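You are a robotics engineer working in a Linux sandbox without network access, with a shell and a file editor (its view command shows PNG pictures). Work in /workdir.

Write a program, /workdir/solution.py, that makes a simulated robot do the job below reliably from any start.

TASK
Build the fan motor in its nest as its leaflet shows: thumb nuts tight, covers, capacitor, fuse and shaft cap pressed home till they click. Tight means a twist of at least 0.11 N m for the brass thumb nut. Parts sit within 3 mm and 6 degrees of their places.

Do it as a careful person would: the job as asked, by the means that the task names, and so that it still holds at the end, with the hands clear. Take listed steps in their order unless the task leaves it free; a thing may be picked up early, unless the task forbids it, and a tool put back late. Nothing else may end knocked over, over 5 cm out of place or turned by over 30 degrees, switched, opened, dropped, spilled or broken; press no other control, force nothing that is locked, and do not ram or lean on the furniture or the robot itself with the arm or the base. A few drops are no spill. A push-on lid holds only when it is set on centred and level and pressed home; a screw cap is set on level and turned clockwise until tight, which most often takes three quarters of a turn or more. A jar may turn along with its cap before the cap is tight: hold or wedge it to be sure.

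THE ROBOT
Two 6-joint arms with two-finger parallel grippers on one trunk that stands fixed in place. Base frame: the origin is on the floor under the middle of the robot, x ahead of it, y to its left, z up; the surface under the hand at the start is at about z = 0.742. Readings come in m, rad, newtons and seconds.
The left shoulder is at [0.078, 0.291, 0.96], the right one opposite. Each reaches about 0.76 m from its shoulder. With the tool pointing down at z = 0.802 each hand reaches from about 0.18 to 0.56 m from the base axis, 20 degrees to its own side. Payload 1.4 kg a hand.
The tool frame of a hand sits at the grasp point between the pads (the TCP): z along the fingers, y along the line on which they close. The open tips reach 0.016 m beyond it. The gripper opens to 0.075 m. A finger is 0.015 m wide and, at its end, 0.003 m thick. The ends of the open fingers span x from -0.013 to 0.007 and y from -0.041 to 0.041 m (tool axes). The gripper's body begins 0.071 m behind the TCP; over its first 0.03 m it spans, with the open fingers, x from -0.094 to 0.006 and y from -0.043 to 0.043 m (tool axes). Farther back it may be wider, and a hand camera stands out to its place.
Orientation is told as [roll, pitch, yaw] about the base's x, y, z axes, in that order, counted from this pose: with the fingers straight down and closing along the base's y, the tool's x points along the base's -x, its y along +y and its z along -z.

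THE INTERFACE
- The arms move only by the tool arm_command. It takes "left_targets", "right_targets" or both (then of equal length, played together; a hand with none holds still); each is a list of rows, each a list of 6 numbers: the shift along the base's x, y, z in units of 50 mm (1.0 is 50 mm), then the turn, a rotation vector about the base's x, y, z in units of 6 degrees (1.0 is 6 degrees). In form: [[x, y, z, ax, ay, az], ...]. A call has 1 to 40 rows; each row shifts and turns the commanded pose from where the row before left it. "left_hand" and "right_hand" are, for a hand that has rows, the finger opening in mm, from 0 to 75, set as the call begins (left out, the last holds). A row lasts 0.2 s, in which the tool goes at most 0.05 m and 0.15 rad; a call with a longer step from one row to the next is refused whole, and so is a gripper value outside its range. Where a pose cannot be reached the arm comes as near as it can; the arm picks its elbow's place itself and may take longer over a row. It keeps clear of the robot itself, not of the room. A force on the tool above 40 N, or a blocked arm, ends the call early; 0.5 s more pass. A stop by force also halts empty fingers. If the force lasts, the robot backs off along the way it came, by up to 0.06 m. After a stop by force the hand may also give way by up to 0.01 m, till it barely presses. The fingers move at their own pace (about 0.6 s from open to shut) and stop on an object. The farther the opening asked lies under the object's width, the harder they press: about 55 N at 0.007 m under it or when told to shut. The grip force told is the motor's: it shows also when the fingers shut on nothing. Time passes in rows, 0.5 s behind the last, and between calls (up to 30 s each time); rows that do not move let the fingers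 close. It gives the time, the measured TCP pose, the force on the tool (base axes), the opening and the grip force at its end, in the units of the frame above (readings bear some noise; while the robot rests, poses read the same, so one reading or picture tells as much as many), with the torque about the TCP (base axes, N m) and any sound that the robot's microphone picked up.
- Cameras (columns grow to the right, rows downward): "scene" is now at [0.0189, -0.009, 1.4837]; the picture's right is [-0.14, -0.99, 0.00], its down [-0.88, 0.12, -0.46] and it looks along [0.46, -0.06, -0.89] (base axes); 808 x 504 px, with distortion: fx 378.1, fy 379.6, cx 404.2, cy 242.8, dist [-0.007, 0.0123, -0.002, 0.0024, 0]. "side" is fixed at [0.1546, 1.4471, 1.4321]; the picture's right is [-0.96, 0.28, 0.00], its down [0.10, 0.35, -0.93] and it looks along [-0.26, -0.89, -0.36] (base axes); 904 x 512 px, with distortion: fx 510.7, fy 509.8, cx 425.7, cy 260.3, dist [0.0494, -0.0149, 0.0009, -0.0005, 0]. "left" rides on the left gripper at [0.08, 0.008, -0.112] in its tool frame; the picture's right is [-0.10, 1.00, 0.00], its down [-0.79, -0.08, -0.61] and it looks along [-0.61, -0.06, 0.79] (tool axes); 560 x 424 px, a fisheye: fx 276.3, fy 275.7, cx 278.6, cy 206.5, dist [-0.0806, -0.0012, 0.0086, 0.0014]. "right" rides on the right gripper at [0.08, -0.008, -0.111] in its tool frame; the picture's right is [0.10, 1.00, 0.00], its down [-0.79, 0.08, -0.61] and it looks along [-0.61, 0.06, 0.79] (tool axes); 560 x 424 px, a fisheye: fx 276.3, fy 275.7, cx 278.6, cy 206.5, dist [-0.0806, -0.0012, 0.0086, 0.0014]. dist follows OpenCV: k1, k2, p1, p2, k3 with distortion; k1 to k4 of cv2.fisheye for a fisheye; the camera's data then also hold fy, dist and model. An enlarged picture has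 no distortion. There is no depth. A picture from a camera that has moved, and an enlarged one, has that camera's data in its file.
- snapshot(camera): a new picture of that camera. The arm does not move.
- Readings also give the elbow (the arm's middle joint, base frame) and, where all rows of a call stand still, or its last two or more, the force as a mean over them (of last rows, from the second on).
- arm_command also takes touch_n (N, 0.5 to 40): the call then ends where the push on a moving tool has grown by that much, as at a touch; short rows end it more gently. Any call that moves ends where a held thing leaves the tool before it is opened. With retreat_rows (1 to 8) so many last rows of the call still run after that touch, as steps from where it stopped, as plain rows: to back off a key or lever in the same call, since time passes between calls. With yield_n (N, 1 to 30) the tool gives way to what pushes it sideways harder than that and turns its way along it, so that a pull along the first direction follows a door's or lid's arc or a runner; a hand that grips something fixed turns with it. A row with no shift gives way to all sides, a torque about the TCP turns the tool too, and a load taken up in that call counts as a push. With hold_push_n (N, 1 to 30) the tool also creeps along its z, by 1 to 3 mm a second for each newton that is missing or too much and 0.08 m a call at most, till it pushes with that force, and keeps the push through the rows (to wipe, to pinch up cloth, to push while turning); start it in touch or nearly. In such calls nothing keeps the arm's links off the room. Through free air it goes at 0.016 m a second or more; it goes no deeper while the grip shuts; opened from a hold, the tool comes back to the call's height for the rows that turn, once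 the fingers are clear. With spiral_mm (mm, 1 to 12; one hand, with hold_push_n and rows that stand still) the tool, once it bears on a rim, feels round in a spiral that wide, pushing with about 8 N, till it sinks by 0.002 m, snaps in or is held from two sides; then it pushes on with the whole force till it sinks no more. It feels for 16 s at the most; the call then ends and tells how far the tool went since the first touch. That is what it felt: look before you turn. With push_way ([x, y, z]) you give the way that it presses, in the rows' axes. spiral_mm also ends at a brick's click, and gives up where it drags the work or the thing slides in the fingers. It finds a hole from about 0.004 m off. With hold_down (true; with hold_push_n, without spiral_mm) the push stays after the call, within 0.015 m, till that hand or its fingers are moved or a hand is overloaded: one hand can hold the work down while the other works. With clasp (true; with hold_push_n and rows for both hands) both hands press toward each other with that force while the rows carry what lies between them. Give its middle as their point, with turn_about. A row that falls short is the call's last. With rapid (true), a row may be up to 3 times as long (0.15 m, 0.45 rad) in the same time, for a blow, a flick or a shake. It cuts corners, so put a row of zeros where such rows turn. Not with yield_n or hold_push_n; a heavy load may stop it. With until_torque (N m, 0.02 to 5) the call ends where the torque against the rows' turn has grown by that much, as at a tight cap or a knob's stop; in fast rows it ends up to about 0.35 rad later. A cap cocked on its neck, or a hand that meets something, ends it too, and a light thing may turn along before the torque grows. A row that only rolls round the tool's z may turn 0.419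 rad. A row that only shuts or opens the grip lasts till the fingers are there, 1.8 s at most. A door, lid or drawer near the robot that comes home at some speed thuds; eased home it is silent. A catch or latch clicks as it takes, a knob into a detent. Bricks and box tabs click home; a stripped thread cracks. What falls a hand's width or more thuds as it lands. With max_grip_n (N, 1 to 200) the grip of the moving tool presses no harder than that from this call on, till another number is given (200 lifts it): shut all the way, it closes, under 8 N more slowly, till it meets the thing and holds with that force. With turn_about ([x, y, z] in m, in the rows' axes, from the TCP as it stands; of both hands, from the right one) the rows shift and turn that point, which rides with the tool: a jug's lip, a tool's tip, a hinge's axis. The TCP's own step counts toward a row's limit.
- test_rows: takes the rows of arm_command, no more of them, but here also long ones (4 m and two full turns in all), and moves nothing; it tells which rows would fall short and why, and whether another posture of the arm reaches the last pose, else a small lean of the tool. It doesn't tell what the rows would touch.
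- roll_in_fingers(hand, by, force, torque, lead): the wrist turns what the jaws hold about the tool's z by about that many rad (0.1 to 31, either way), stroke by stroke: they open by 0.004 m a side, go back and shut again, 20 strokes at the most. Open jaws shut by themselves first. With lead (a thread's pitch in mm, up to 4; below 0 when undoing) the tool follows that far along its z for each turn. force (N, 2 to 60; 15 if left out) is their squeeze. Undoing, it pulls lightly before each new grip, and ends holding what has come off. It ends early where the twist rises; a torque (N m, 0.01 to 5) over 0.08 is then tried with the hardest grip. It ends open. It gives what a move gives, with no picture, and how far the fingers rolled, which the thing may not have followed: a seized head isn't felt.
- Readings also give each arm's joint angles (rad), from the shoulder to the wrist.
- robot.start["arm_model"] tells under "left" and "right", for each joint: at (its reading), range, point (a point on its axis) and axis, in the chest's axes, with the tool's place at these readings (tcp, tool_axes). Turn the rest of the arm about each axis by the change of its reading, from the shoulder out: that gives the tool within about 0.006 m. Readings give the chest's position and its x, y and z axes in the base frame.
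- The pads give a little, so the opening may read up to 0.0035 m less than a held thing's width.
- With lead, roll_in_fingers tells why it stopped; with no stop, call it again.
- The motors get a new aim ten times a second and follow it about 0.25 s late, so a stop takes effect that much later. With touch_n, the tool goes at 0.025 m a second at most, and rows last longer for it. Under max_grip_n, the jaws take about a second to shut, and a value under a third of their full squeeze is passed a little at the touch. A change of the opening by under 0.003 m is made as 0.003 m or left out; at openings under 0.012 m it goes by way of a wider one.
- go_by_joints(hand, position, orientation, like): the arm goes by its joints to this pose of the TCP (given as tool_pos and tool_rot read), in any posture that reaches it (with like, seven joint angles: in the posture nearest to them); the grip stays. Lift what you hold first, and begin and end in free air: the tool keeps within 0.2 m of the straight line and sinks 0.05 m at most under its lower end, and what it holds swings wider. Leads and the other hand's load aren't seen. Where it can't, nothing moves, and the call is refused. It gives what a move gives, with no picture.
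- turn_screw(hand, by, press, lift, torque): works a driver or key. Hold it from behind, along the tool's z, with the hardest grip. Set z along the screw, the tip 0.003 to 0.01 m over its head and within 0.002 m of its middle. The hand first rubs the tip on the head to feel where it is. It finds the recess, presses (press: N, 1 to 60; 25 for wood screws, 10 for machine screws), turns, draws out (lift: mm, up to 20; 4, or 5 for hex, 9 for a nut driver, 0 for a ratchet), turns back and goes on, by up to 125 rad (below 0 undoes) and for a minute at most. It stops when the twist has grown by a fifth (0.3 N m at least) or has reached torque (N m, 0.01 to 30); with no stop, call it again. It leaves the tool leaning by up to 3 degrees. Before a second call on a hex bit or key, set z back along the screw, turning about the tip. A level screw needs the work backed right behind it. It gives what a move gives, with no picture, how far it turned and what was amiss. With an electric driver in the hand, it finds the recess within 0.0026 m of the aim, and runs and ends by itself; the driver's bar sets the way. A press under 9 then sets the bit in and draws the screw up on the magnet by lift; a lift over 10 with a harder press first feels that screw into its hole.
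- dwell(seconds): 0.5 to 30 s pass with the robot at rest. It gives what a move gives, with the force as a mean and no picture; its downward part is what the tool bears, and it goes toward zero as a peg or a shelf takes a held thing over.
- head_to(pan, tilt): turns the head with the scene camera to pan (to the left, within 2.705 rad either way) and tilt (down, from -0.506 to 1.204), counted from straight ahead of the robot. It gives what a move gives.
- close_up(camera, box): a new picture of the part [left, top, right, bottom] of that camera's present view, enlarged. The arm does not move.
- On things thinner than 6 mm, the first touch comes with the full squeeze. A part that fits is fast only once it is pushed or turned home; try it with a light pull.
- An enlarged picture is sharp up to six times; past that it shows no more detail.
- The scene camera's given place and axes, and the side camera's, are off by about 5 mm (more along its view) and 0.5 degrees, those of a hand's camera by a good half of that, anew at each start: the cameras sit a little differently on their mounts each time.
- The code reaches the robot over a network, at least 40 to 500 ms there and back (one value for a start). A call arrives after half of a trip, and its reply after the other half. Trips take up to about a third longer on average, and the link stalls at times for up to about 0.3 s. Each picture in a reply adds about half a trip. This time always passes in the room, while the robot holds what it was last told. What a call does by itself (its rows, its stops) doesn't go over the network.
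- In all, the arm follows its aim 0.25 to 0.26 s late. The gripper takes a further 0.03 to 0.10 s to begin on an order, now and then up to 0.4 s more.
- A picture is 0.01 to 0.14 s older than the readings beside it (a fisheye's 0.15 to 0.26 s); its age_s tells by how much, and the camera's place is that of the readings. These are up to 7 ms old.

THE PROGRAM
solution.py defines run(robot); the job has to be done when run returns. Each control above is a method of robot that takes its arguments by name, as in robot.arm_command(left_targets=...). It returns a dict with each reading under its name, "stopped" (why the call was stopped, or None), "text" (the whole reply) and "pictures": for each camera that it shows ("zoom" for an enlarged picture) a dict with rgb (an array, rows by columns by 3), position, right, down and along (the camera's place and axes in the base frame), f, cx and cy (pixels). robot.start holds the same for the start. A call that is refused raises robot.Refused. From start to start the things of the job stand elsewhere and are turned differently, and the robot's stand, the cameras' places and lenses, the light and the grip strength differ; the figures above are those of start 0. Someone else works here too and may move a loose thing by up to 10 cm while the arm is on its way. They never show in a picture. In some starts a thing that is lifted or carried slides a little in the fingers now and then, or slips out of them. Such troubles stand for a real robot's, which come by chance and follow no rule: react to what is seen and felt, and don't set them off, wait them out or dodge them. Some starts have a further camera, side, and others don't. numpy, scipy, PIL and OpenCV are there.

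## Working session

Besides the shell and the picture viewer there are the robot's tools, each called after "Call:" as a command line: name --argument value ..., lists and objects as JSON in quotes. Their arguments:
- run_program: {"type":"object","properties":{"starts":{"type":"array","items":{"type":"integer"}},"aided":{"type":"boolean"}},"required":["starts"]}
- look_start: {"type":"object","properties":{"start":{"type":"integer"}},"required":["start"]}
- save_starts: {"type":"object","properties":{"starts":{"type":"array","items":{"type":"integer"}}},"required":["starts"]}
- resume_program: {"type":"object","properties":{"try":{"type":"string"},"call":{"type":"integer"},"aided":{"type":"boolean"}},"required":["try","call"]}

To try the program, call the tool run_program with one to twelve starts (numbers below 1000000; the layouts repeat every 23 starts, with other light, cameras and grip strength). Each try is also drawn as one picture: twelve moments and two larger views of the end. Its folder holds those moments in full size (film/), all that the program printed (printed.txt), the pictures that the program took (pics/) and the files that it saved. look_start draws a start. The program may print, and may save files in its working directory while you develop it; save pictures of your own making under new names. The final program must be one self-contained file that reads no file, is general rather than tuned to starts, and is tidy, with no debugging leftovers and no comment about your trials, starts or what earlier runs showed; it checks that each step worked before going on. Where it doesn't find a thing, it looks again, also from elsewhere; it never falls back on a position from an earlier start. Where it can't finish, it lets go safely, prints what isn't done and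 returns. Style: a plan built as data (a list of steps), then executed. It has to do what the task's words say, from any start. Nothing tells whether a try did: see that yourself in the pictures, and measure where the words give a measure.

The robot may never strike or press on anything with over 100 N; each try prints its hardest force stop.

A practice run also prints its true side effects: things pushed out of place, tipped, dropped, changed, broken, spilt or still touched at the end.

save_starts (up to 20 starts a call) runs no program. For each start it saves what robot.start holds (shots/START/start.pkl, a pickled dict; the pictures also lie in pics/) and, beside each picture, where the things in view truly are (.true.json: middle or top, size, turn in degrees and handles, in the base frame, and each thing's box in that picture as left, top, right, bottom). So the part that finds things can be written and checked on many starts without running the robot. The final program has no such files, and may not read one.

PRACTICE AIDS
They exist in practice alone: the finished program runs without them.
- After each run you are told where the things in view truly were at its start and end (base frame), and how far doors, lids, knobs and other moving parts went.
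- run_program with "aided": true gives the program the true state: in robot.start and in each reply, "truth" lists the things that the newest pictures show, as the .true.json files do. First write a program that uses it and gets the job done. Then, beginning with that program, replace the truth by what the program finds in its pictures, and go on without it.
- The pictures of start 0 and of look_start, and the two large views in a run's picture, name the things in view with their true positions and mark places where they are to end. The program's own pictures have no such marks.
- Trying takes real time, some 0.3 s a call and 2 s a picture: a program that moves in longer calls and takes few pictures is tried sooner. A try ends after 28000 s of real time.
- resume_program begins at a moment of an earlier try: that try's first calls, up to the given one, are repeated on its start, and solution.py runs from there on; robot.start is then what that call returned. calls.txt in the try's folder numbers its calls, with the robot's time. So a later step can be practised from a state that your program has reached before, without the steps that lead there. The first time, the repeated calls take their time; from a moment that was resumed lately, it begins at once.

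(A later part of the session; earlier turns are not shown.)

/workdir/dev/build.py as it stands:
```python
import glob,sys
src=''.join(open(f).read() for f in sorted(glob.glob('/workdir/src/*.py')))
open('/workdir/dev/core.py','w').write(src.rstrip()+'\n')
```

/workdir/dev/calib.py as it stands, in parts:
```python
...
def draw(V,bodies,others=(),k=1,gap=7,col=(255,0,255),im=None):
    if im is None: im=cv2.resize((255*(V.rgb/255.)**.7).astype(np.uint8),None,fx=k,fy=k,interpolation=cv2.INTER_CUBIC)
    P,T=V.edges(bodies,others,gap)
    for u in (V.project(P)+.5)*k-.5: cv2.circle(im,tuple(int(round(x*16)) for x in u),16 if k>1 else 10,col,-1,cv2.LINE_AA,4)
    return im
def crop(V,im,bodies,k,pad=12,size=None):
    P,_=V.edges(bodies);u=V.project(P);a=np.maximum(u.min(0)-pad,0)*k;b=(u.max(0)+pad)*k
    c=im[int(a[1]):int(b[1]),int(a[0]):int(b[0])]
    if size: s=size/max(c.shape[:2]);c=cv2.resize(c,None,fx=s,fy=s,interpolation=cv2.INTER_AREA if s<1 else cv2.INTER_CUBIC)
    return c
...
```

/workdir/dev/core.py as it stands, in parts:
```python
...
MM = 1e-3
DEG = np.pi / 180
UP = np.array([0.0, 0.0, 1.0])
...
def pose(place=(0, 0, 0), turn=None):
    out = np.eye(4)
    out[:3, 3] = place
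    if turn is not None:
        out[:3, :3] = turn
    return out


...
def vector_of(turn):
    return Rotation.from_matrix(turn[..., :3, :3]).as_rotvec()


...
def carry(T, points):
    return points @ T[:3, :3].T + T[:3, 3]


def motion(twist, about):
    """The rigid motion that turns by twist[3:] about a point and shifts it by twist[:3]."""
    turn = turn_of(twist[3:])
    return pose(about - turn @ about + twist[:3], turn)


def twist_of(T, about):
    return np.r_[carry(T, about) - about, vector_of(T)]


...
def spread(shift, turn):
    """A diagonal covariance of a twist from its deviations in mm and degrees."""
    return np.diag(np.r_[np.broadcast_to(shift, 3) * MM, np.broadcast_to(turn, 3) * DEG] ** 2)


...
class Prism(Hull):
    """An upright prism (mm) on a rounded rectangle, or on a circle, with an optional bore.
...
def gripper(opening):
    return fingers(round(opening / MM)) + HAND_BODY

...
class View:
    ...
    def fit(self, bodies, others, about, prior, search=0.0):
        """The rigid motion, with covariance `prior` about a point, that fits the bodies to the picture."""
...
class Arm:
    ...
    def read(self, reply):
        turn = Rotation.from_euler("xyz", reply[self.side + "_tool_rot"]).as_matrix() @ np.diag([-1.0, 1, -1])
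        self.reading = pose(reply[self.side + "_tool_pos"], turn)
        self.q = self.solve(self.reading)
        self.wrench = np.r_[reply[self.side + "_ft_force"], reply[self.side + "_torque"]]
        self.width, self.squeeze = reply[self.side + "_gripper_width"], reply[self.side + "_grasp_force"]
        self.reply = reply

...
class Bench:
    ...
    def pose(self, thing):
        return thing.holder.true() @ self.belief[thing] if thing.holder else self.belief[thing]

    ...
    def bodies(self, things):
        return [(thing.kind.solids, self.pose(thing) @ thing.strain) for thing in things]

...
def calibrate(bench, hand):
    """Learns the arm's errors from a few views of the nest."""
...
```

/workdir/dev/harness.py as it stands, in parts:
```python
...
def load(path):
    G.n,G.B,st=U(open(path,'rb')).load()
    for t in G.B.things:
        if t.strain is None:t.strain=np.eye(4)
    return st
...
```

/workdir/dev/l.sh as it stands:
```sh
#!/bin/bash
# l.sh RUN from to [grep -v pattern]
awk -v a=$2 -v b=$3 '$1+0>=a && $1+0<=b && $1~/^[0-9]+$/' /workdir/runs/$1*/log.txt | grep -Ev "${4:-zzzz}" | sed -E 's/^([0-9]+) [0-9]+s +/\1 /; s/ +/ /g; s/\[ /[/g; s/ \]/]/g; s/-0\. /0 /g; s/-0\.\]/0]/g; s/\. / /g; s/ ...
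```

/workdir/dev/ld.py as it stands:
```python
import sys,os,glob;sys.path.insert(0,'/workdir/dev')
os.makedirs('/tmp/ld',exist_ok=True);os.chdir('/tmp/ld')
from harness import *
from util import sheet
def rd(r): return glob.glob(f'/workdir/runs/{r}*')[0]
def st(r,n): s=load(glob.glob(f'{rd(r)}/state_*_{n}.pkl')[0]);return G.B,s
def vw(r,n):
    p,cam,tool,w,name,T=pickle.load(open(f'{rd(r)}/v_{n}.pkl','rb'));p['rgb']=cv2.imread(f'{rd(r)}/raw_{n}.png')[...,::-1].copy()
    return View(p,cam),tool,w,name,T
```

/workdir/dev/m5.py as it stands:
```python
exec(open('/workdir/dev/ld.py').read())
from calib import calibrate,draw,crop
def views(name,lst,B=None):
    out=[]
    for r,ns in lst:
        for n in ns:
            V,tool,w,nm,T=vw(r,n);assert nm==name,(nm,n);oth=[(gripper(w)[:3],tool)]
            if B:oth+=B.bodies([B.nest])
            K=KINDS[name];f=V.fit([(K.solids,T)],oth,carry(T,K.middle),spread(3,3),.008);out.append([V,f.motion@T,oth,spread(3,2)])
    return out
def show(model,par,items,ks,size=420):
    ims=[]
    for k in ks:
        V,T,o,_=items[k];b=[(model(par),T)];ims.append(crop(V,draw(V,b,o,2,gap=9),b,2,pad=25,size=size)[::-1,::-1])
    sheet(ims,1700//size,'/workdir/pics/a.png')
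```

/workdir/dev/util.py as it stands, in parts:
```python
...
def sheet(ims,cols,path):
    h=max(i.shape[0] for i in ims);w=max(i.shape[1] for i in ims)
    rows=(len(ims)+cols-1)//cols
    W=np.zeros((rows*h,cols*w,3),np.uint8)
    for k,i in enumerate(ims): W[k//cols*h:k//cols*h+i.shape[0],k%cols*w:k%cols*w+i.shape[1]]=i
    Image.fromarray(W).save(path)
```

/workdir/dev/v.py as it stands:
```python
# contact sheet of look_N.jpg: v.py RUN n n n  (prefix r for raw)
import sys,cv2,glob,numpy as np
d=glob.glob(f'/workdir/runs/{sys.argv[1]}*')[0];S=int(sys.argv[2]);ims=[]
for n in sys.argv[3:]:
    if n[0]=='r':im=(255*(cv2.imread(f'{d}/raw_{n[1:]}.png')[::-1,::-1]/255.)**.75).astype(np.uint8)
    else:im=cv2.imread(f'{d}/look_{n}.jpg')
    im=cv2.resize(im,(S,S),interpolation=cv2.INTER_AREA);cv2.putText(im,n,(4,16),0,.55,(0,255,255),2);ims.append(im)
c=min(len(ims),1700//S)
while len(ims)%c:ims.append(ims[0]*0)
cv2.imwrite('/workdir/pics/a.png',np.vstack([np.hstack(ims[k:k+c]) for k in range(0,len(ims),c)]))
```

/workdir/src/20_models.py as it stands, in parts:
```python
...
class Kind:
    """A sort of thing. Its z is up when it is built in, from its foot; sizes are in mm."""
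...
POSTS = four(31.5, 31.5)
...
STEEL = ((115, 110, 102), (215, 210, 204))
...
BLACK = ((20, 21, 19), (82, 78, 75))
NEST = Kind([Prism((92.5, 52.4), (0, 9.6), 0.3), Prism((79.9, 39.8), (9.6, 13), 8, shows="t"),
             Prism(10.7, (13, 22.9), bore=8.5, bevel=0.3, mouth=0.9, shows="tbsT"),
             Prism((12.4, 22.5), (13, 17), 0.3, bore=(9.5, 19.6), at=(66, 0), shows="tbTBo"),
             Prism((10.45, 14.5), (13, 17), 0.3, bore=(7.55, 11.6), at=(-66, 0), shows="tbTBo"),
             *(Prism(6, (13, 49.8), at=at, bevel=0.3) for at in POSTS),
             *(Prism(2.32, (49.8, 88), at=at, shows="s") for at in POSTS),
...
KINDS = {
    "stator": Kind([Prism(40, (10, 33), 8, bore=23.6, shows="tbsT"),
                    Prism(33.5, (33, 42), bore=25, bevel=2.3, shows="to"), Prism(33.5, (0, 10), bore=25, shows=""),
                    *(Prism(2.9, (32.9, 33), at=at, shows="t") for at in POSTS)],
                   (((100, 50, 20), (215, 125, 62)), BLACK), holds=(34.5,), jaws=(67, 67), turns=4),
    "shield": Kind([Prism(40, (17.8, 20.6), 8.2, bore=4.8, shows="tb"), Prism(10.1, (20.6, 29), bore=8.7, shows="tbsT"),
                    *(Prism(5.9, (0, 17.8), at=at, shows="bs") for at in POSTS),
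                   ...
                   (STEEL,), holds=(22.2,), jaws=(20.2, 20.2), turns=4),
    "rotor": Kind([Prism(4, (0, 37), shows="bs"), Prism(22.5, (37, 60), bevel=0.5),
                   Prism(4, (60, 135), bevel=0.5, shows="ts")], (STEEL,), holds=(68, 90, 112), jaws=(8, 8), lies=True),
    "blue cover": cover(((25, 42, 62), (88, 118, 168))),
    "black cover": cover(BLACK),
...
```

View /workdir/pics/a.png

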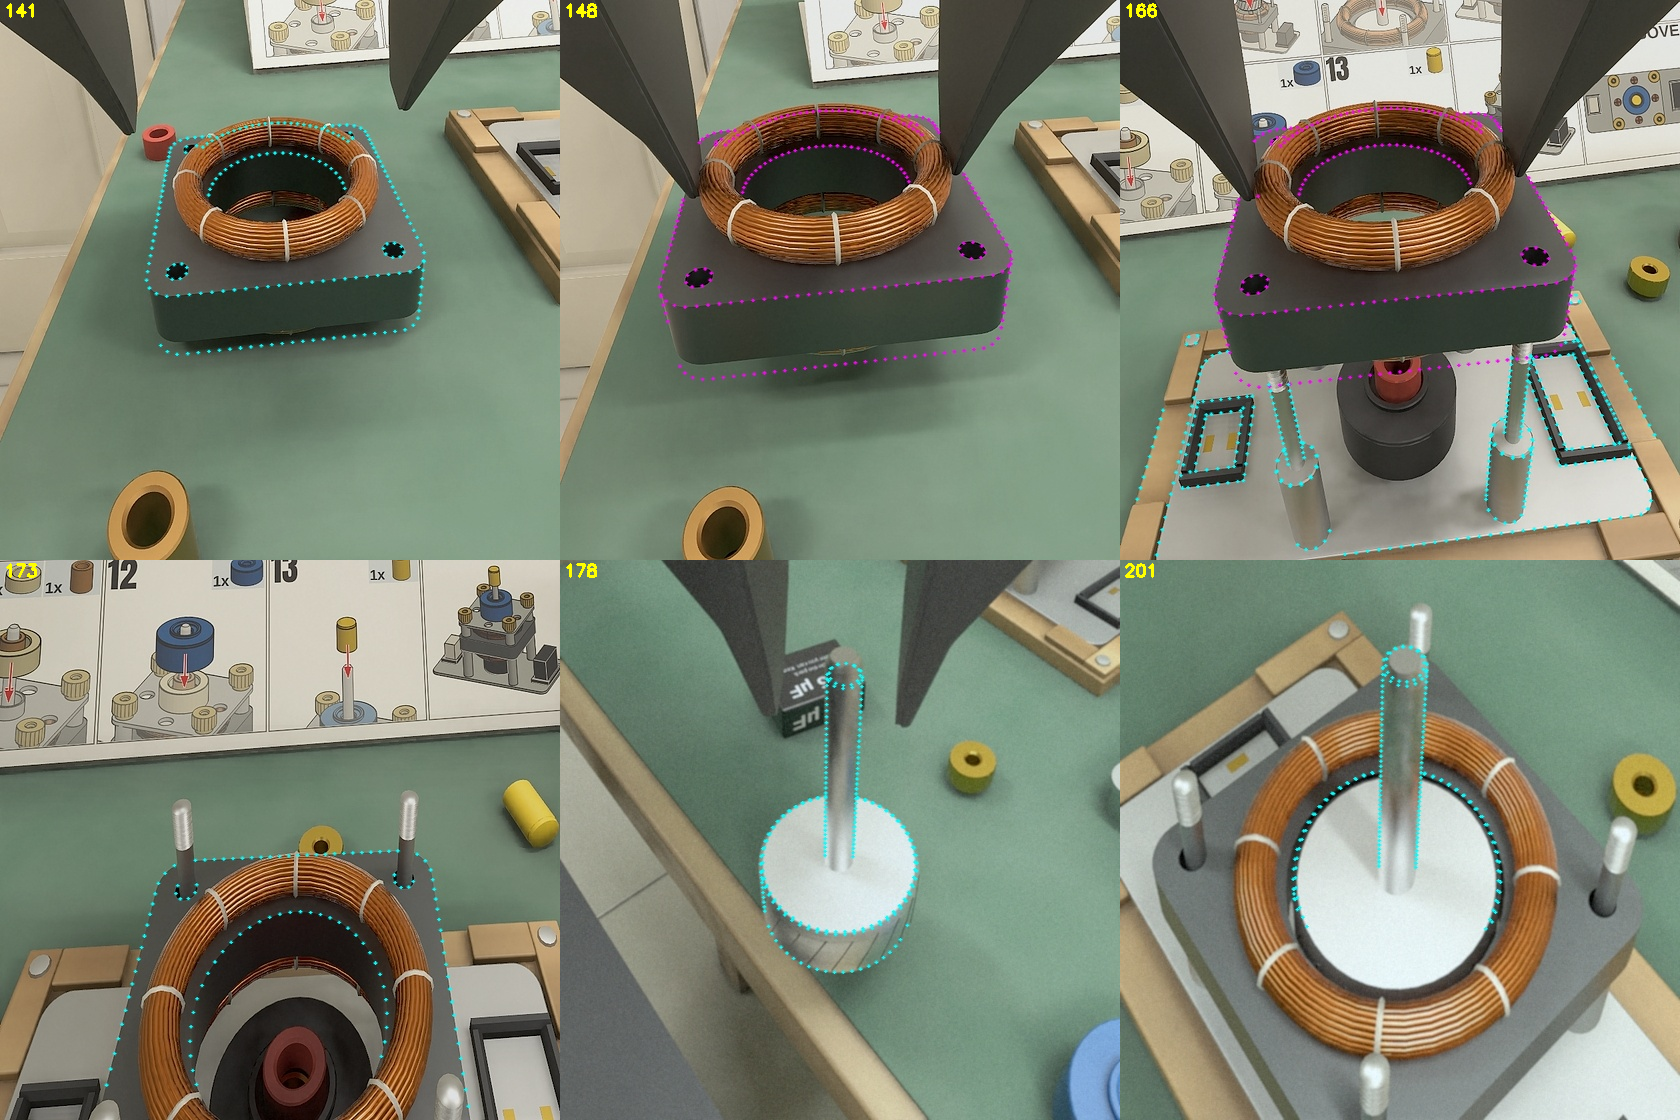

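```bash
cd /workdir; cat > /tmp/c.py <<'E'
exec(open('/workdir/dev/m5.py').read())
B,_=st('016_start0',138)
def stator(p): return [Prism(40,(p['z0'],30),p['c'],bore=p['b'],shows='tbsTB'),Prism(p['w'],(30,p['H']),bore=26,bevel=3,shows='to'),Prism(34,(0,12),bore=26,shows=''),*(Prism(p['h'],(29.9,30),at=at,shows='t') for at in POSTS)]
par=dict(z0=12,c=8,b=23.6,w=35,H=42,h=2.9)
it=[]
for n in (141,143,148,151,166,173):
    V,tool,w,nm,T=vw('016_start0',n);oth=[(gripper(w)[:3],tool)]+B.bodies([B.nest]);T=T@pose(UP*.003)
    f=V.fit([(stator(par),T)],oth,T[:3,3],spread(3,2),.008);it.append([V,f.motion@T,oth,spread(3,2)])
par=calibrate(stator,par,['z0','c','b','h','w','H'],it)
ims=[]
for k in(0,2,5):
    V,T,o,_=it[k];b=[(stator(par),T)];ims.append(crop(V,draw(V,b,o,2,gap=9),b,2,pad=25,size=560)[::-1,::-1])
def rotor(p): return [Prism(p['r'],(0,p['z0']),bevel=p['c2'],shows='bs'),Prism(22.5,(p['z0'],p['z1']),bevel=p['c']),Prism(p['r'],(p['z1'],135),bevel=p['c2'],shows='tbs')]
par=dict(z0=33,z1=51,r=4,c=.01,c2=.8)
it=[]
B2,_=st('016_start0',201)
for n in (176,178,185,188,201):
    V,tool,w,nm,T=vw('016_start0',n);oth=[(gripper(w)[:3],tool)]+B2.bodies([t for t in B2.things if t.name in('nest','stator')]);T=T@pose(UP*.009*(n!=201))
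    f=V.fit([(rotor(par),T)],oth,T[:3,3],spread(3,2),.012);it.append([V,f.motion@T,oth,spread(3,2)])
par=calibrate(rotor,par,['z0','z1','r','c2'],it)
for k in(1,2,4):
    V,T,o,_=it[k];b=[(rotor(par),T)];ims.append(crop(V,draw(V,b,o,2,gap=9),b,2,pad=25,size=560)[::-1,::-1])
sheet(ims,3,'/workdir/pics/a.png')
E
python /tmp/c.py
```

```text
z0=11.91(0.03) c=8.21(0.07) b=23.52(0.03) h=2.97(0.02) w=34.76(0.18) H=41.29(0.12)
support [0.87 0.88 0.85 0.86 0.86 0.85]
z0=33.03(0.15) z1=50.89(0.03) r=4.21(0.01) c2=1.20(0.04)
support [0.78 0.77 0.81 0.51 0.87]
```

View /workdir/pics/a.png

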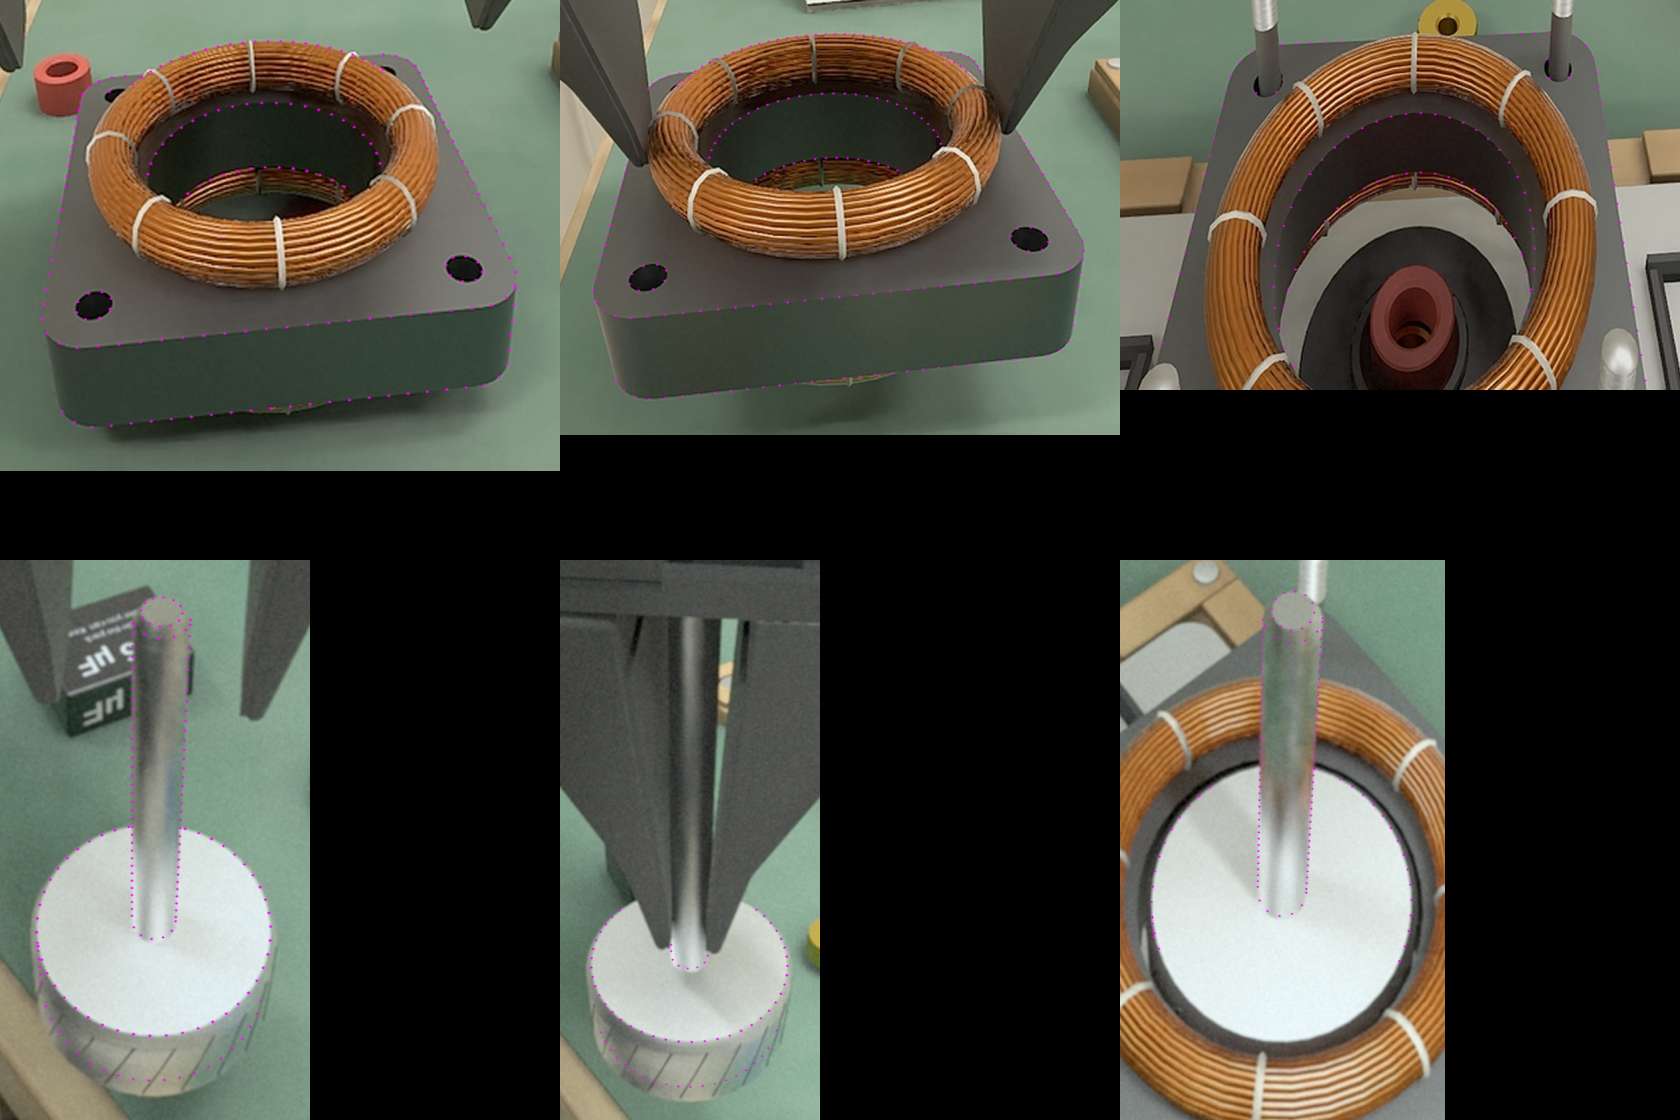

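```bash
cd /workdir; sed -i "s/par=dict(z0=33,z1=51,r=4,c=.01,c2=.8)/par=dict(z0=33,z1=51,r=4,c=1.2,c2=1)/; s/\['z0','z1','r','c2'\]/['z0','z1','c','c2']/; s/^sheet(ims,3/sheet(ims[3:],3/; s/size=560)\[::-1,::-1\])$/size=760)[::-1,::-1])/" /tmp/c.py; python /tmp/c.py
```

```text
z0=11.91(0.03) c=8.21(0.07) b=23.52(0.03) h=2.97(0.02) w=34.76(0.18) H=41.29(0.12)
support [0.87 0.88 0.85 0.86 0.86 0.85]
z0=32.54(0.33) z1=53.88(0.26) c=1.58(0.02) c2=1.25(0.04)
support [0.69 0.72 0.74 0.71 0.85]
```

View /workdir/pics/a.png

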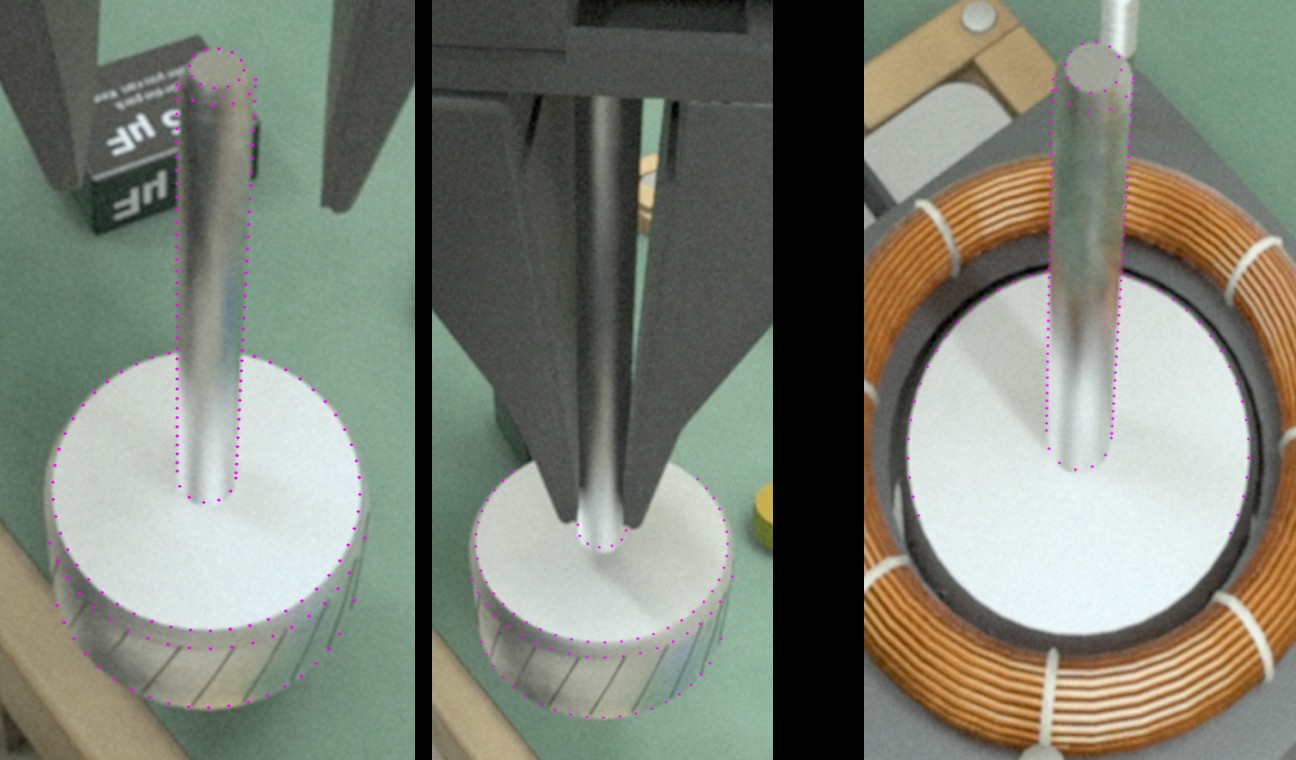

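```bash
cd /workdir; cat > /tmp/c.py <<'E'
exec(open('/workdir/dev/m5.py').read())
def rotor(p): return [Prism(p['r'],(0,p['z0']),bevel=p['c2'],shows='bs'),Prism(22.5,(p['z0'],p['z1']),bevel=p['c']),Prism(p['r'],(p['z1']-1.2,135),bevel=p['c2'],shows='ts')]
B2,_=st('016_start0',201)
for z1 in (54,56.5):
  par=dict(z0=33,z1=z1,r=4,c=1.5,c2=1.2)
  it=[]
  for n in (176,178,185,188,201):
    V,tool,w,nm,T=vw('016_start0',n);oth=[(gripper(w)[:3],tool)]+B2.bodies([t for t in B2.things if t.name in('nest','stator')]);T=T@pose(UP*.005*(n!=201))
    f=V.fit([(rotor(par),T)],oth,T[:3,3],spread(3,2),.012);it.append([V,f.motion@T,oth,spread(3,2)])
  par=calibrate(rotor,par,['z0','z1','c','c2'],it,iters=(2.5,2,2,1.5,1.3,1,1,1,1),sig=3)
  print(rel(it[-1][1]),rel(it[0][1]))
E
python /tmp/c.py
```

```text
z0=34.16(0.35) z1=55.41(0.26) c=1.60(0.02) c2=1.27(0.03)
support [0.75 0.73 0.78 0.74 0.86]
at [ 3.6246 -4.7793 15.8693] tilt [0.0818 0.3166] yaw 90.0 at [ 103.403  -214.3858    4.9573] tilt [ 0.2697 -0.0597] yaw 89.8
z0=34.27(0.35) z1=55.48(0.26) c=1.60(0.02) c2=1.26(0.03)
support [0.75 0.73 0.78 0.77 0.86]
at [ 3.651  -4.8025 15.8176] tilt [0.0598 0.336 ] yaw 90.0 at [ 103.4549 -214.4281    4.9298] tilt [ 0.2376 -0.034 ] yaw 89.8
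```

```bash
cd /workdir; dev/l.sh 016_start0 170 204 | grep "see nest"; python dev/v.py 016_start0 560 172 187 200
```

```text
172 see nest ok sup 0.85 n175 d [0 1.4 -0.1] [0 0.1 0.1] 
187 see nest ok sup 0.80 n340 d [0.3 -1.2 4.7] [0 -0.4 -0.1] 
190 see nest ok sup 0.80 n331 d [-0.3 1.2 1.4] [0.2 -0.2 0.1] 
193 see nest ok sup 0.82 n320 d [0.3 1 0.3] [0 -0.2 0.1] 
200 see nest ok sup 0.83 n345 d [1.1 -1.4 3.3] [0.1 -0.5 -0.2] 
```

View /workdir/pics/a.png

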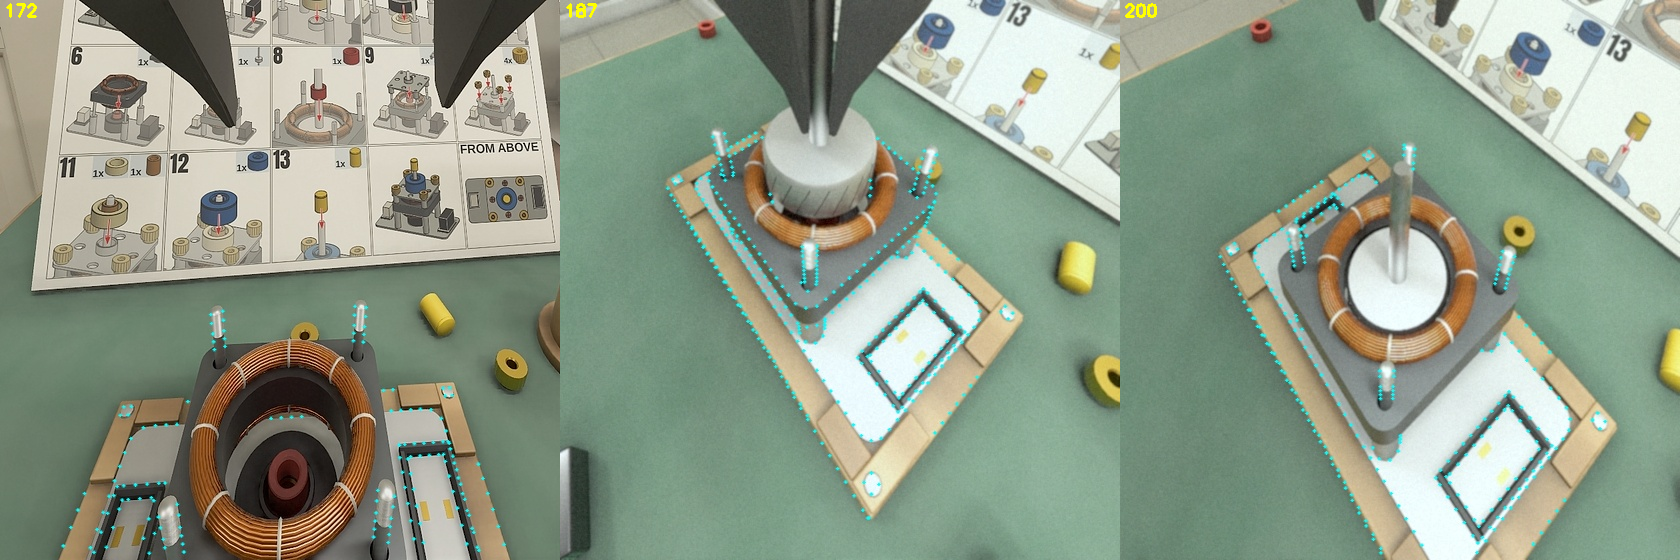

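```bash
cd /workdir; python - <<'E'
p='src/20_models.py';s=open(p).read()
a=s.index('    "stator": Kind(');b=s.index('    "shield": Kind(')
s=s[:a]+'''    "stator": Kind([Prism(40, (12, 30), 8.2, bore=23.5), Prism(34.8, (0, 12), bore=26, shows=""),
                    Prism(34.8, (30, 41.5), bore=26, bevel=3, shows="to"),
                    *(Prism(3, (29.9, 30), at=at, shows="t") for at in POSTS)],
                   (((100, 50, 20), (215, 125, 62)), BLACK), holds=(32,), jaws=(69.6, 69.6), turns=4, weight=5.6),
'''+s[b:]
a=s.index('    "rotor": Kind(');b=s.index('    "blue cover"')
s=s[:a]+'''    "rotor": Kind([Prism(4, (0, 33.3), bevel=1.2, shows="bs"), Prism(22.5, (33.3, 55.6), bevel=1.55),
                   Prism(4, (54.4, 135), bevel=1.2, shows="ts")],
                  (STEEL,), holds=(68, 90, 112), jaws=(8, 8), lies=True, weight=2.6),
'''+s[b:]
open(p,'w').write(s)
E
python dev/build.py; cat > /tmp/c.py <<'E'
exec(open('/workdir/dev/m5.py').read())
B,_=st('016_start0',201);N=B.pose(B.nest)
St=(KINDS['stator'].solids,N@pose(UP*.038));Ro=(KINDS['rotor'].solids,N@pose(UP*.0143))
ims=[]
V,tool,w,nm,T=vw('016_start0',200);g=[(gripper(w)[:3],tool)];ab=carry(N,UP*.05)
for b,o in(([(NEST.solids,N)],[St,Ro]+g),([(NEST.solids,N),St,Ro],g)):
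  for pr in(spread(2,.4),spread(6,2)):
    f=V.fit(b,o,ab,pr,.01);tw=twist_of(f.motion,ab);print(f.support,f.count,tw[:3]/MM,tw[3:]/DEG)
  bb=[(s,f.motion@T) for s,T in b];oo=[(s,f.motion@T) for s,T in o]
  ims.append(crop(V,draw(V,bb,oo,3,gap=5),bb,3,pad=10,size=850)[::-1,::-1])
sheet(ims,2,'/workdir/pics/a.png')
E
python /tmp/c.py
```

```text
0.8313114214337548 348 [ 0.99   -1.4735  3.1336] [ 0.2513 -0.6619 -0.212 ]
0.8329590928827837 350 [ 0.9212 -1.5962  2.8968] [ 0.4705 -0.8622 -0.1765]
0.7750031490734535 608 [ 0.6044 -1.5372  3.2687] [ 0.3853 -1.017  -0.193 ]
0.775078347028316 616 [ 0.5375 -1.5702  3.3483] [ 0.4479 -1.1744 -0.2003]
```

View /workdir/pics/a.png

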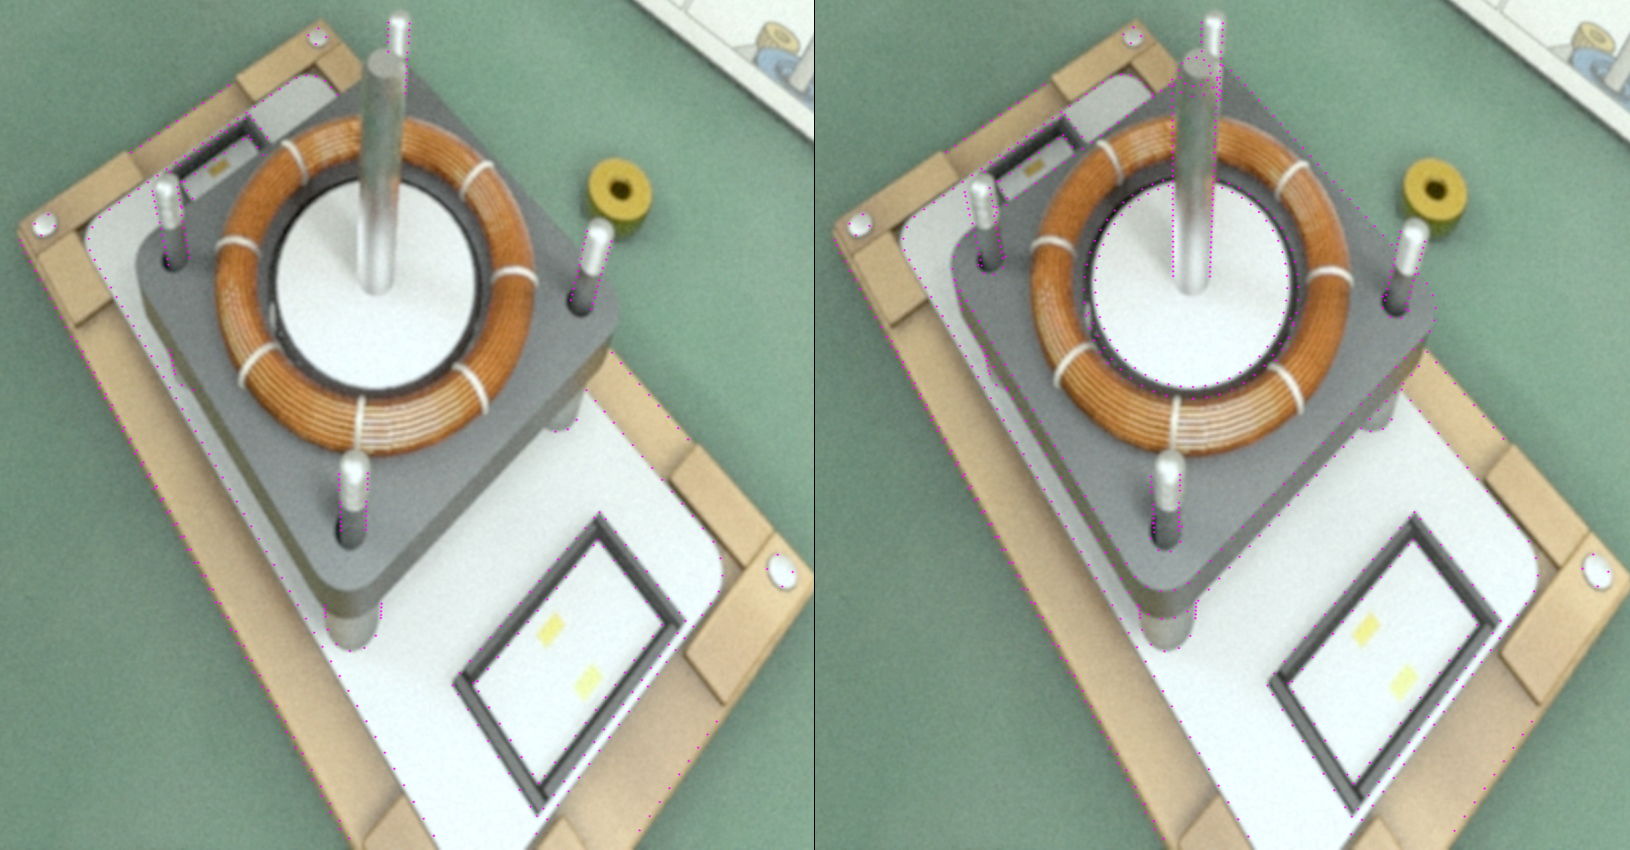

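```bash
cd /workdir; cat > /tmp/c.py <<'E'
exec(open('/workdir/dev/m5.py').read())
B,_=st('016_start0',201);N=B.pose(B.nest)
St=(KINDS['stator'].solids,N@pose(UP*.038));Ro=(KINDS['rotor'].solids,N@pose(UP*.0143));Ne=(NEST.solids,N)
for n in(200,201):
  V,tool,w,nm,T=vw('016_start0',n);g=[(gripper(w)[:3],tool)];ab=carry(N,UP*.07);print(n,V.eye/MM,V.f,V.centre)
  for b,o in(([Ne],[St,Ro]+g),([St],[Ne,Ro]),([Ro],[Ne,St]),([Ne,St,Ro],g)):
    f=V.fit(b,o,ab,spread(6,2),.01);tw=twist_of(f.motion,ab);print('%.2f'%f.support,f.count,(tw[:3]/MM).round(1),(tw[3:]/DEG).round(1))
E
python /tmp/c.py
```

```text
200 [ 368.2394  -73.5604 1075.4148] 563.3 [272.6 610.4]
0.83 350 [ 0.6 -1.8  2.9] [ 0.5 -0.9 -0.2]
0.87 152 [-0.1 -1.6  3.9] [ 0.4 -0.3 -0.2]
0.76 111 [-1.6 -3.6  9.3] [ 0.7 -0.5 -0. ]
0.77 616 [ 0.1 -1.7  3.3] [ 0.4 -1.2 -0.2]
201 [ 369.33    -71.7681 1072.8714] 1147.3 [261.1 930.6]
0.69 291 [-2.5 -2.2 -3.6] [-0.2  0.6  0.1]
0.93 244 [-3.4 -2.1 -3.3] [-0.3  0.6  0. ]
0.87 174 [-4.3 -3.5  0.8] [-0.   0.4 -0. ]
0.64 779 [-3.2 -2.2 -3.4] [-0.   0.3 -0.1]
```

```bash
cd /workdir; ls runs/016_start0/pics | tail -12 | tr '\n' ' '; tail -12 runs/016_start0/calls.txt | cut -c1-200; python - <<'E'
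import json,glob
fs=sorted(glob.glob('/workdir/runs/016_start0/pics/*.json'))
for f in fs[-10:]:
    d=json.load(open(f));print(f[-22:],{k:d[k] for k in d if k in('position','along','f','cx','cy','age_s')})
E
```

```text
229_zoom.json 229_zoom.png 232_zoom.json 232_zoom.png 233_zoom.json 233_zoom.png 239_zoom.json 239_zoom.png 240_zoom.json 240_zoom.png 244_zoom.json 244_zoom.png 193 411.9 s close_up
194 412.2 s close_up
195 417.9 s arm_command
196 418.9 s arm_command
197 420.1 s arm_command
198 427.6 s arm_command
199 431.1 s arm_command
200 431.1 s close_up
201 431.6 s close_up
202 437.8 s arm_command
203 444.9 s arm_command
204 445.0 s close_up
rt0/pics/223_zoom.json {'position': [0.1641, -0.1671, 0.9487], 'along': [0.4659, 0.5721, -0.6751], 'f': 558.4, 'cx': 278.7, 'cy': 296.1, 'age_s': 0.229}
rt0/pics/225_zoom.json {'position': [0.3731, -0.0645, 0.9681], 'along': [0.4669, 0.5827, -0.6652], 'f': 394.9, 'cx': 299.5, 'cy': 477.4, 'age_s': 0.256}
rt0/pics/226_zoom.json {'position': [0.3731, -0.0645, 0.9681], 'along': [0.4668, 0.5827, -0.6653], 'f': 568.9, 'cx': 278.7, 'cy': 293.6, 'age_s': 0.245}
rt0/pics/228_zoom.json {'position': [0.3702, -0.066, 0.974], 'along': [0.4796, 0.588, -0.6514], 'f': 401.1, 'cx': 299.7, 'cy': 482.1, 'age_s': 0.257}
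rt0/pics/229_zoom.json {'position': [0.3702, -0.066, 0.974], 'along': [0.4794, 0.588, -0.6515], 'f': 555.9, 'cx': 279.4, 'cy': 296.4, 'age_s': 0.252}
rt0/pics/232_zoom.json {'position': [0.3694, -0.0647, 0.9675], 'along': [0.4816, 0.5879, -0.65], 'f': 386.6, 'cx': 300.8, 'cy': 471.4, 'age_s': 0.255}
rt0/pics/233_zoom.json {'position': [0.3695, -0.0647, 0.9674], 'along': [0.4814, 0.5878, -0.6503], 'f': 563.6, 'cx': 279.6, 'cy': 292.6, 'age_s': 0.234}
rt0/pics/239_zoom.json {'position': [0.3631, -0.0731, 1.0739], 'along': [0.5286, 0.6244, -0.5751], 'f': 563.3, 'cx': 272.6, 'cy': 610.4, 'age_s': 0.239}
rt0/pics/240_zoom.json {'position': [0.3631, -0.0731, 1.0739], 'along': [0.5286, 0.6245, -0.575], 'f': 1147.3, 'cx': 261.1, 'cy': 930.6, 'age_s': 0.238}
rt0/pics/244_zoom.json {'position': [0.3857, 0.2901, 0.8874], 'along': [0.747, -0.218, -0.628], 'f': 1420.7, 'cx': 307.8, 'cy': 645.4, 'age_s': 0.235}
```

```bash
cd /workdir; cat > /tmp/c.py <<'E'
exec(open('/workdir/dev/m5.py').read())
import re
for r,sn in(('013_start0',53),('013_start3',113),('015_start0',106),('016_start0',201)):
  try:B,_=st(r,sn)
  except Exception as e: print(r,e);continue
  N=B.pose(B.nest);ns=sorted(int(re.findall(r'v_(\d+)',f)[0]) for f in glob.glob(rd(r)+'/v_*.pkl'))
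  L=open(rd(r)+'/log.txt').read().split('\n')
  for n in ns:
    if n+1 not in ns:continue
    V,tool,w,nm,T=vw(r,n);V2,tool2,w,nm2,T2=vw(r,n+1)
    if nm!='nest':continue
    b=[(NEST.solids,N)]+([(KINDS['stator'].solids,N@pose(UP*.038))] if r[:3]=='016' and n>170 else [])
    o=[(gripper(w)[:3],tool2),(KINDS[nm2].solids,T2)];ab=carry(N,UP*.05)
    V.camera=V2.camera
    f=V.fit(b,o,ab,spread(2,.5),.006);b=[(s,f.motion@T) for s,T in b];f2=V2.fit(b,o,V.eye,spread(.3,.7),.008)
    prev=[l for l in L if l.startswith('%d '%(n-1))][-1].split()[3]
    print(r,n,prev,nm2,'%.2f %.2f n%d'%(f.support,f2.support,f2.count),(vector_of(f2.motion)*1e3).round(1),'offaxis %.0f'%np.degrees(np.arctan(np.linalg.norm(V2.centre-280)/V2.f)))
E
python /tmp/c.py
```

```text
/tmp/ld/core_used.py:565: RuntimeWarning: invalid value encountered in divide
  step = 1.3 * prior @ way / np.sqrt(way @ prior @ way)
/tmp/ld/core_used.py:528: RuntimeWarning: invalid value encountered in divide
  ray = (about - self.eye) / self.depth(about)
Traceback (most recent call last):
  File "/tmp/c.py", line 15, in <module>
    f=V.fit(b,o,ab,spread(2,.5),.006);b=[(s,f.motion@T) for s,T in b];f2=V2.fit(b,o,V.eye,spread(.3,.7),.008)
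                                                                         ~~~~~~^^^^^^^^^^^^^^^^^^^^^^^^^^^^^^
  File "/workdir/dev/harness.py", line 46, in g
    r=f(*a,**k)
  File "/tmp/ld/core_used.py", line 570, in fit
    for score, shift in self.shifts(tried, others, about + start[:3], prior, search, 2)]
                        ~~~~~~~~~~~^^^^^^^^^^^^^^^^^^^^^^^^^^^^^^^^^^^^^^^^^^^^^^^^^^^^
  File "/tmp/ld/core_used.py", line 514, in shifts
    points, tangents = self.edges(bodies, others, 8)
                       ~~~~~~~~~~^^^^^^^^^^^^^^^^^^^
  File "/tmp/ld/core_used.py", line 471, in edges
    p, t = solid.edges(eye, step)
           ~~~~~~~~~~~^^^^^^^^^^^
  File "/tmp/ld/core_used.py", line 209, in edges
    ring, normal = self.outline(half, corner, step)
                   ~~~~~~~~~~~~^^^^^^^^^^^^^^^^^^^^
  File "/tmp/ld/core_used.py", line 179, in outline
    arcs = max(1, round(corner * np.pi / 2 / step))
                  ~~~~~^^^^^^^^^^^^^^^^^^^^^^^^^^^
ValueError: cannot convert float NaN to integer
```

```bash
cd /workdir; sed -i 's/f2=V2.fit(b,o,V.eye,spread(.3,.7),.008)/f2=V2.fit(b,o,ab,spread(2,.3),.008);d=twist_of(f2.motion,ab)[:3];ray=unit(ab-V.eye)/; s/(vector_of(f2.motion)\*1e3).round(1)/"lat %.1f depth %.1f"%(np.linalg.norm(np.cross(d,ray))*1e3,d@ray*1e3)/' /tmp/c.py; python /tmp/c.py
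```

```text
013_start0 26 travel.settle bush 0.81 0.79 n564 lat 0.1 depth 0.8 offaxis 8
013_start0 29 line_up.settle bush 0.81 0.78 n529 lat 0.2 depth 0.7 offaxis 7
013_start0 34 home_in.nudge bush 0.82 0.73 n541 lat 0.3 depth 0.4 offaxis 6
013_start0 52 fit_part.settle bush 0.80 0.75 n560 lat 0.1 depth 0.8 offaxis 13
013_start3 47 travel.settle capacitor 0.75 0.60 n574 lat 0.2 depth 0.1 offaxis 10
013_start3 50 line_up.settle capacitor 0.75 0.61 n644 lat 0.1 depth -0.3 offaxis 12
013_start3 53 home_in.nudge capacitor 0.75 0.60 n599 lat 1.1 depth -0.2 offaxis 11
013_start3 63 enter.wiggle capacitor 0.73 0.56 n501 lat 0.1 depth 0.3 offaxis 11
013_start3 71 home_in.nudge capacitor 0.73 0.62 n579 lat 0.1 depth 0.1 offaxis 11
013_start3 76 enter.wiggle capacitor 0.73 0.59 n500 lat 0.1 depth 0.3 offaxis 11
013_start3 81 home_in.nudge capacitor 0.73 0.62 n582 lat 0.3 depth -0.1 offaxis 11
013_start3 86 enter.wiggle capacitor 0.74 0.54 n596 lat 0.1 depth 0.2 offaxis 11
013_start3 91 home_in.nudge capacitor 0.73 0.62 n597 lat 0.1 depth 0.0 offaxis 11
013_start3 112 fit_part.settle capacitor 0.78 0.74 n582 lat 0.1 depth -0.3 offaxis 17
015_start0 64 travel.settle felt ring 0.89 0.70 n192 lat 0.2 depth 0.6 offaxis 5
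015_start0 72 fit_part.settle felt ring 0.90 0.66 n279 lat 0.5 depth 0.5 offaxis 8
015_start0 85 travel.settle black cover 0.90 0.75 n212 lat 0.4 depth -0.3 offaxis 4
015_start0 93 fit_part.settle black cover 0.91 0.97 n87 lat 0.7 depth 0.4 offaxis 7
015_start0 105 fit_part.settle black cover 0.89 0.99 n55 lat 0.3 depth 0.7 offaxis 7
015_start0 130 travel.settle spacer 0.79 0.49 n538 lat 0.3 depth -0.7 offaxis 7
015_start0 137 fit_part.settle spacer 0.80 0.54 n582 lat 0.7 depth -1.0 offaxis 6
016_start0 124 travel.settle spacer 0.79 0.47 n548 lat 0.3 depth -1.0 offaxis 8
016_start0 127 enter.rub spacer 0.81 0.48 n569 lat 0.5 depth -0.8 offaxis 6
016_start0 130 enter.rub spacer 0.79 0.50 n576 lat 0.3 depth -0.1 offaxis 6
016_start0 137 fit_part.settle spacer 0.80 0.54 n549 lat 0.5 depth -1.0 offaxis 7
016_start0 150 travel.settle stator 0.84 0.80 n477 lat 0.1 depth -0.2 offaxis 17
016_start0 153 line_up.settle stator 0.81 0.78 n496 lat 0.0 depth -0.4 offaxis 17
016_start0 156 line_up.settle stator 0.82 0.77 n505 lat 0.1 depth -0.4 offaxis 17
016_start0 159 line_up.settle stator 0.82 0.78 n477 lat 0.1 depth -0.3 offaxis 17
016_start0 162 enter.rub stator 0.82 0.77 n502 lat 0.1 depth -0.4 offaxis 17
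016_start0 165 enter.rub stator 0.82 0.76 n510 lat 0.2 depth -0.4 offaxis 16
016_start0 172 fit_part.settle stator 0.73 0.60 n257 lat 0.4 depth -0.2 offaxis 34
016_start0 187 travel.settle rotor 0.81 0.71 n326 lat 0.2 depth -0.3 offaxis 1
016_start0 190 line_up.settle rotor 0.79 0.68 n330 lat 0.3 depth -0.4 offaxis 2
016_start0 193 enter.rub rotor 0.81 0.72 n324 lat 0.4 depth -0.9 offaxis 1
016_start0 200 fit_part.settle rotor 0.83 0.73 n511 lat 4.5 depth 2.0 offaxis 30
```

```bash
cd /workdir; cat > /tmp/c.py <<'E'
exec(open('/workdir/dev/m5.py').read())
def nest(p): return [*NEST.solids[:2],Prism(p['br'],(12.6,p['bz']),bore=p['bb'],bevel=.4,mouth=.8,shows='tsT'),*NEST.solids[3:5],
  *(Prism(p['sr'],(13,p['sz']),at=at,bevel=p['sc'],shows='tbs') for at in POSTS),*(Prism(p['pr'],(49.8,p['tz']),at=at,shows='s') for at in POSTS),
  *(Prism(p['tr'],(p['tz'],p['top']),at=at,bevel=p['tc'],shows='tso') for at in POSTS),*NEST.solids[17:]]
par=dict(br=10.7,bz=23,bb=8.6,sr=6,sz=50,sc=.01,pr=2.32,tz=88,tr=2.5,top=100.8,tc=1.2)
it=[]
for r,sn,ns in(('013_start0',53,(27,53)),('013_start3',113,(48,113)),('015_start0',106,(86,131)),('016_start0',201,(150,151,166))):
  B,_=st(r,sn);N=B.pose(B.nest)
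  for n in ns:
    V,tool,w,nm,T=vw(r,n);o=[(gripper(w)[:3],tool)]
    if nm!='nest':o.append((KINDS[nm].solids,T@pose(UP*.003*(nm=='stator'))))
    elif n==150:o.append((KINDS['stator'].solids,vw(r,151)[4]@pose(UP*.003)))
    if r[:3]>'014':o.append((KINDS['black cover'].solids if n>90 else KINDS['felt ring'].solids,N@pose(UP*.013)))
    f=V.fit([(nest(par),N)],o,N[:3,3],spread(2,.5),.006);it.append([V,f.motion@N,o,spread(2,1)])
par=calibrate(nest,par,[k for k in par if k not in('tz','sc')],it)
ims=[draw(it[k][0],[(nest(par),it[k][1])],it[k][2],2,gap=6)[::-1,::-1] for k in(0,5)]
sheet([cv2.resize(i,(850,850),interpolation=cv2.INTER_AREA) for i in ims],2,'/workdir/pics/a.png')
E
python /tmp/c.py
```

```text
br=10.62(0.01) bz=23.21(0.02) bb=8.55(0.01) sr=6.01(0.01) sz=49.84(0.01) pr=2.33(0.00) tr=2.49(0.01) top=99.97(0.18) tc=0.79(0.21)
support [0.8  0.82 0.58 0.72 0.71 0.8  0.93 0.88 0.86]
```

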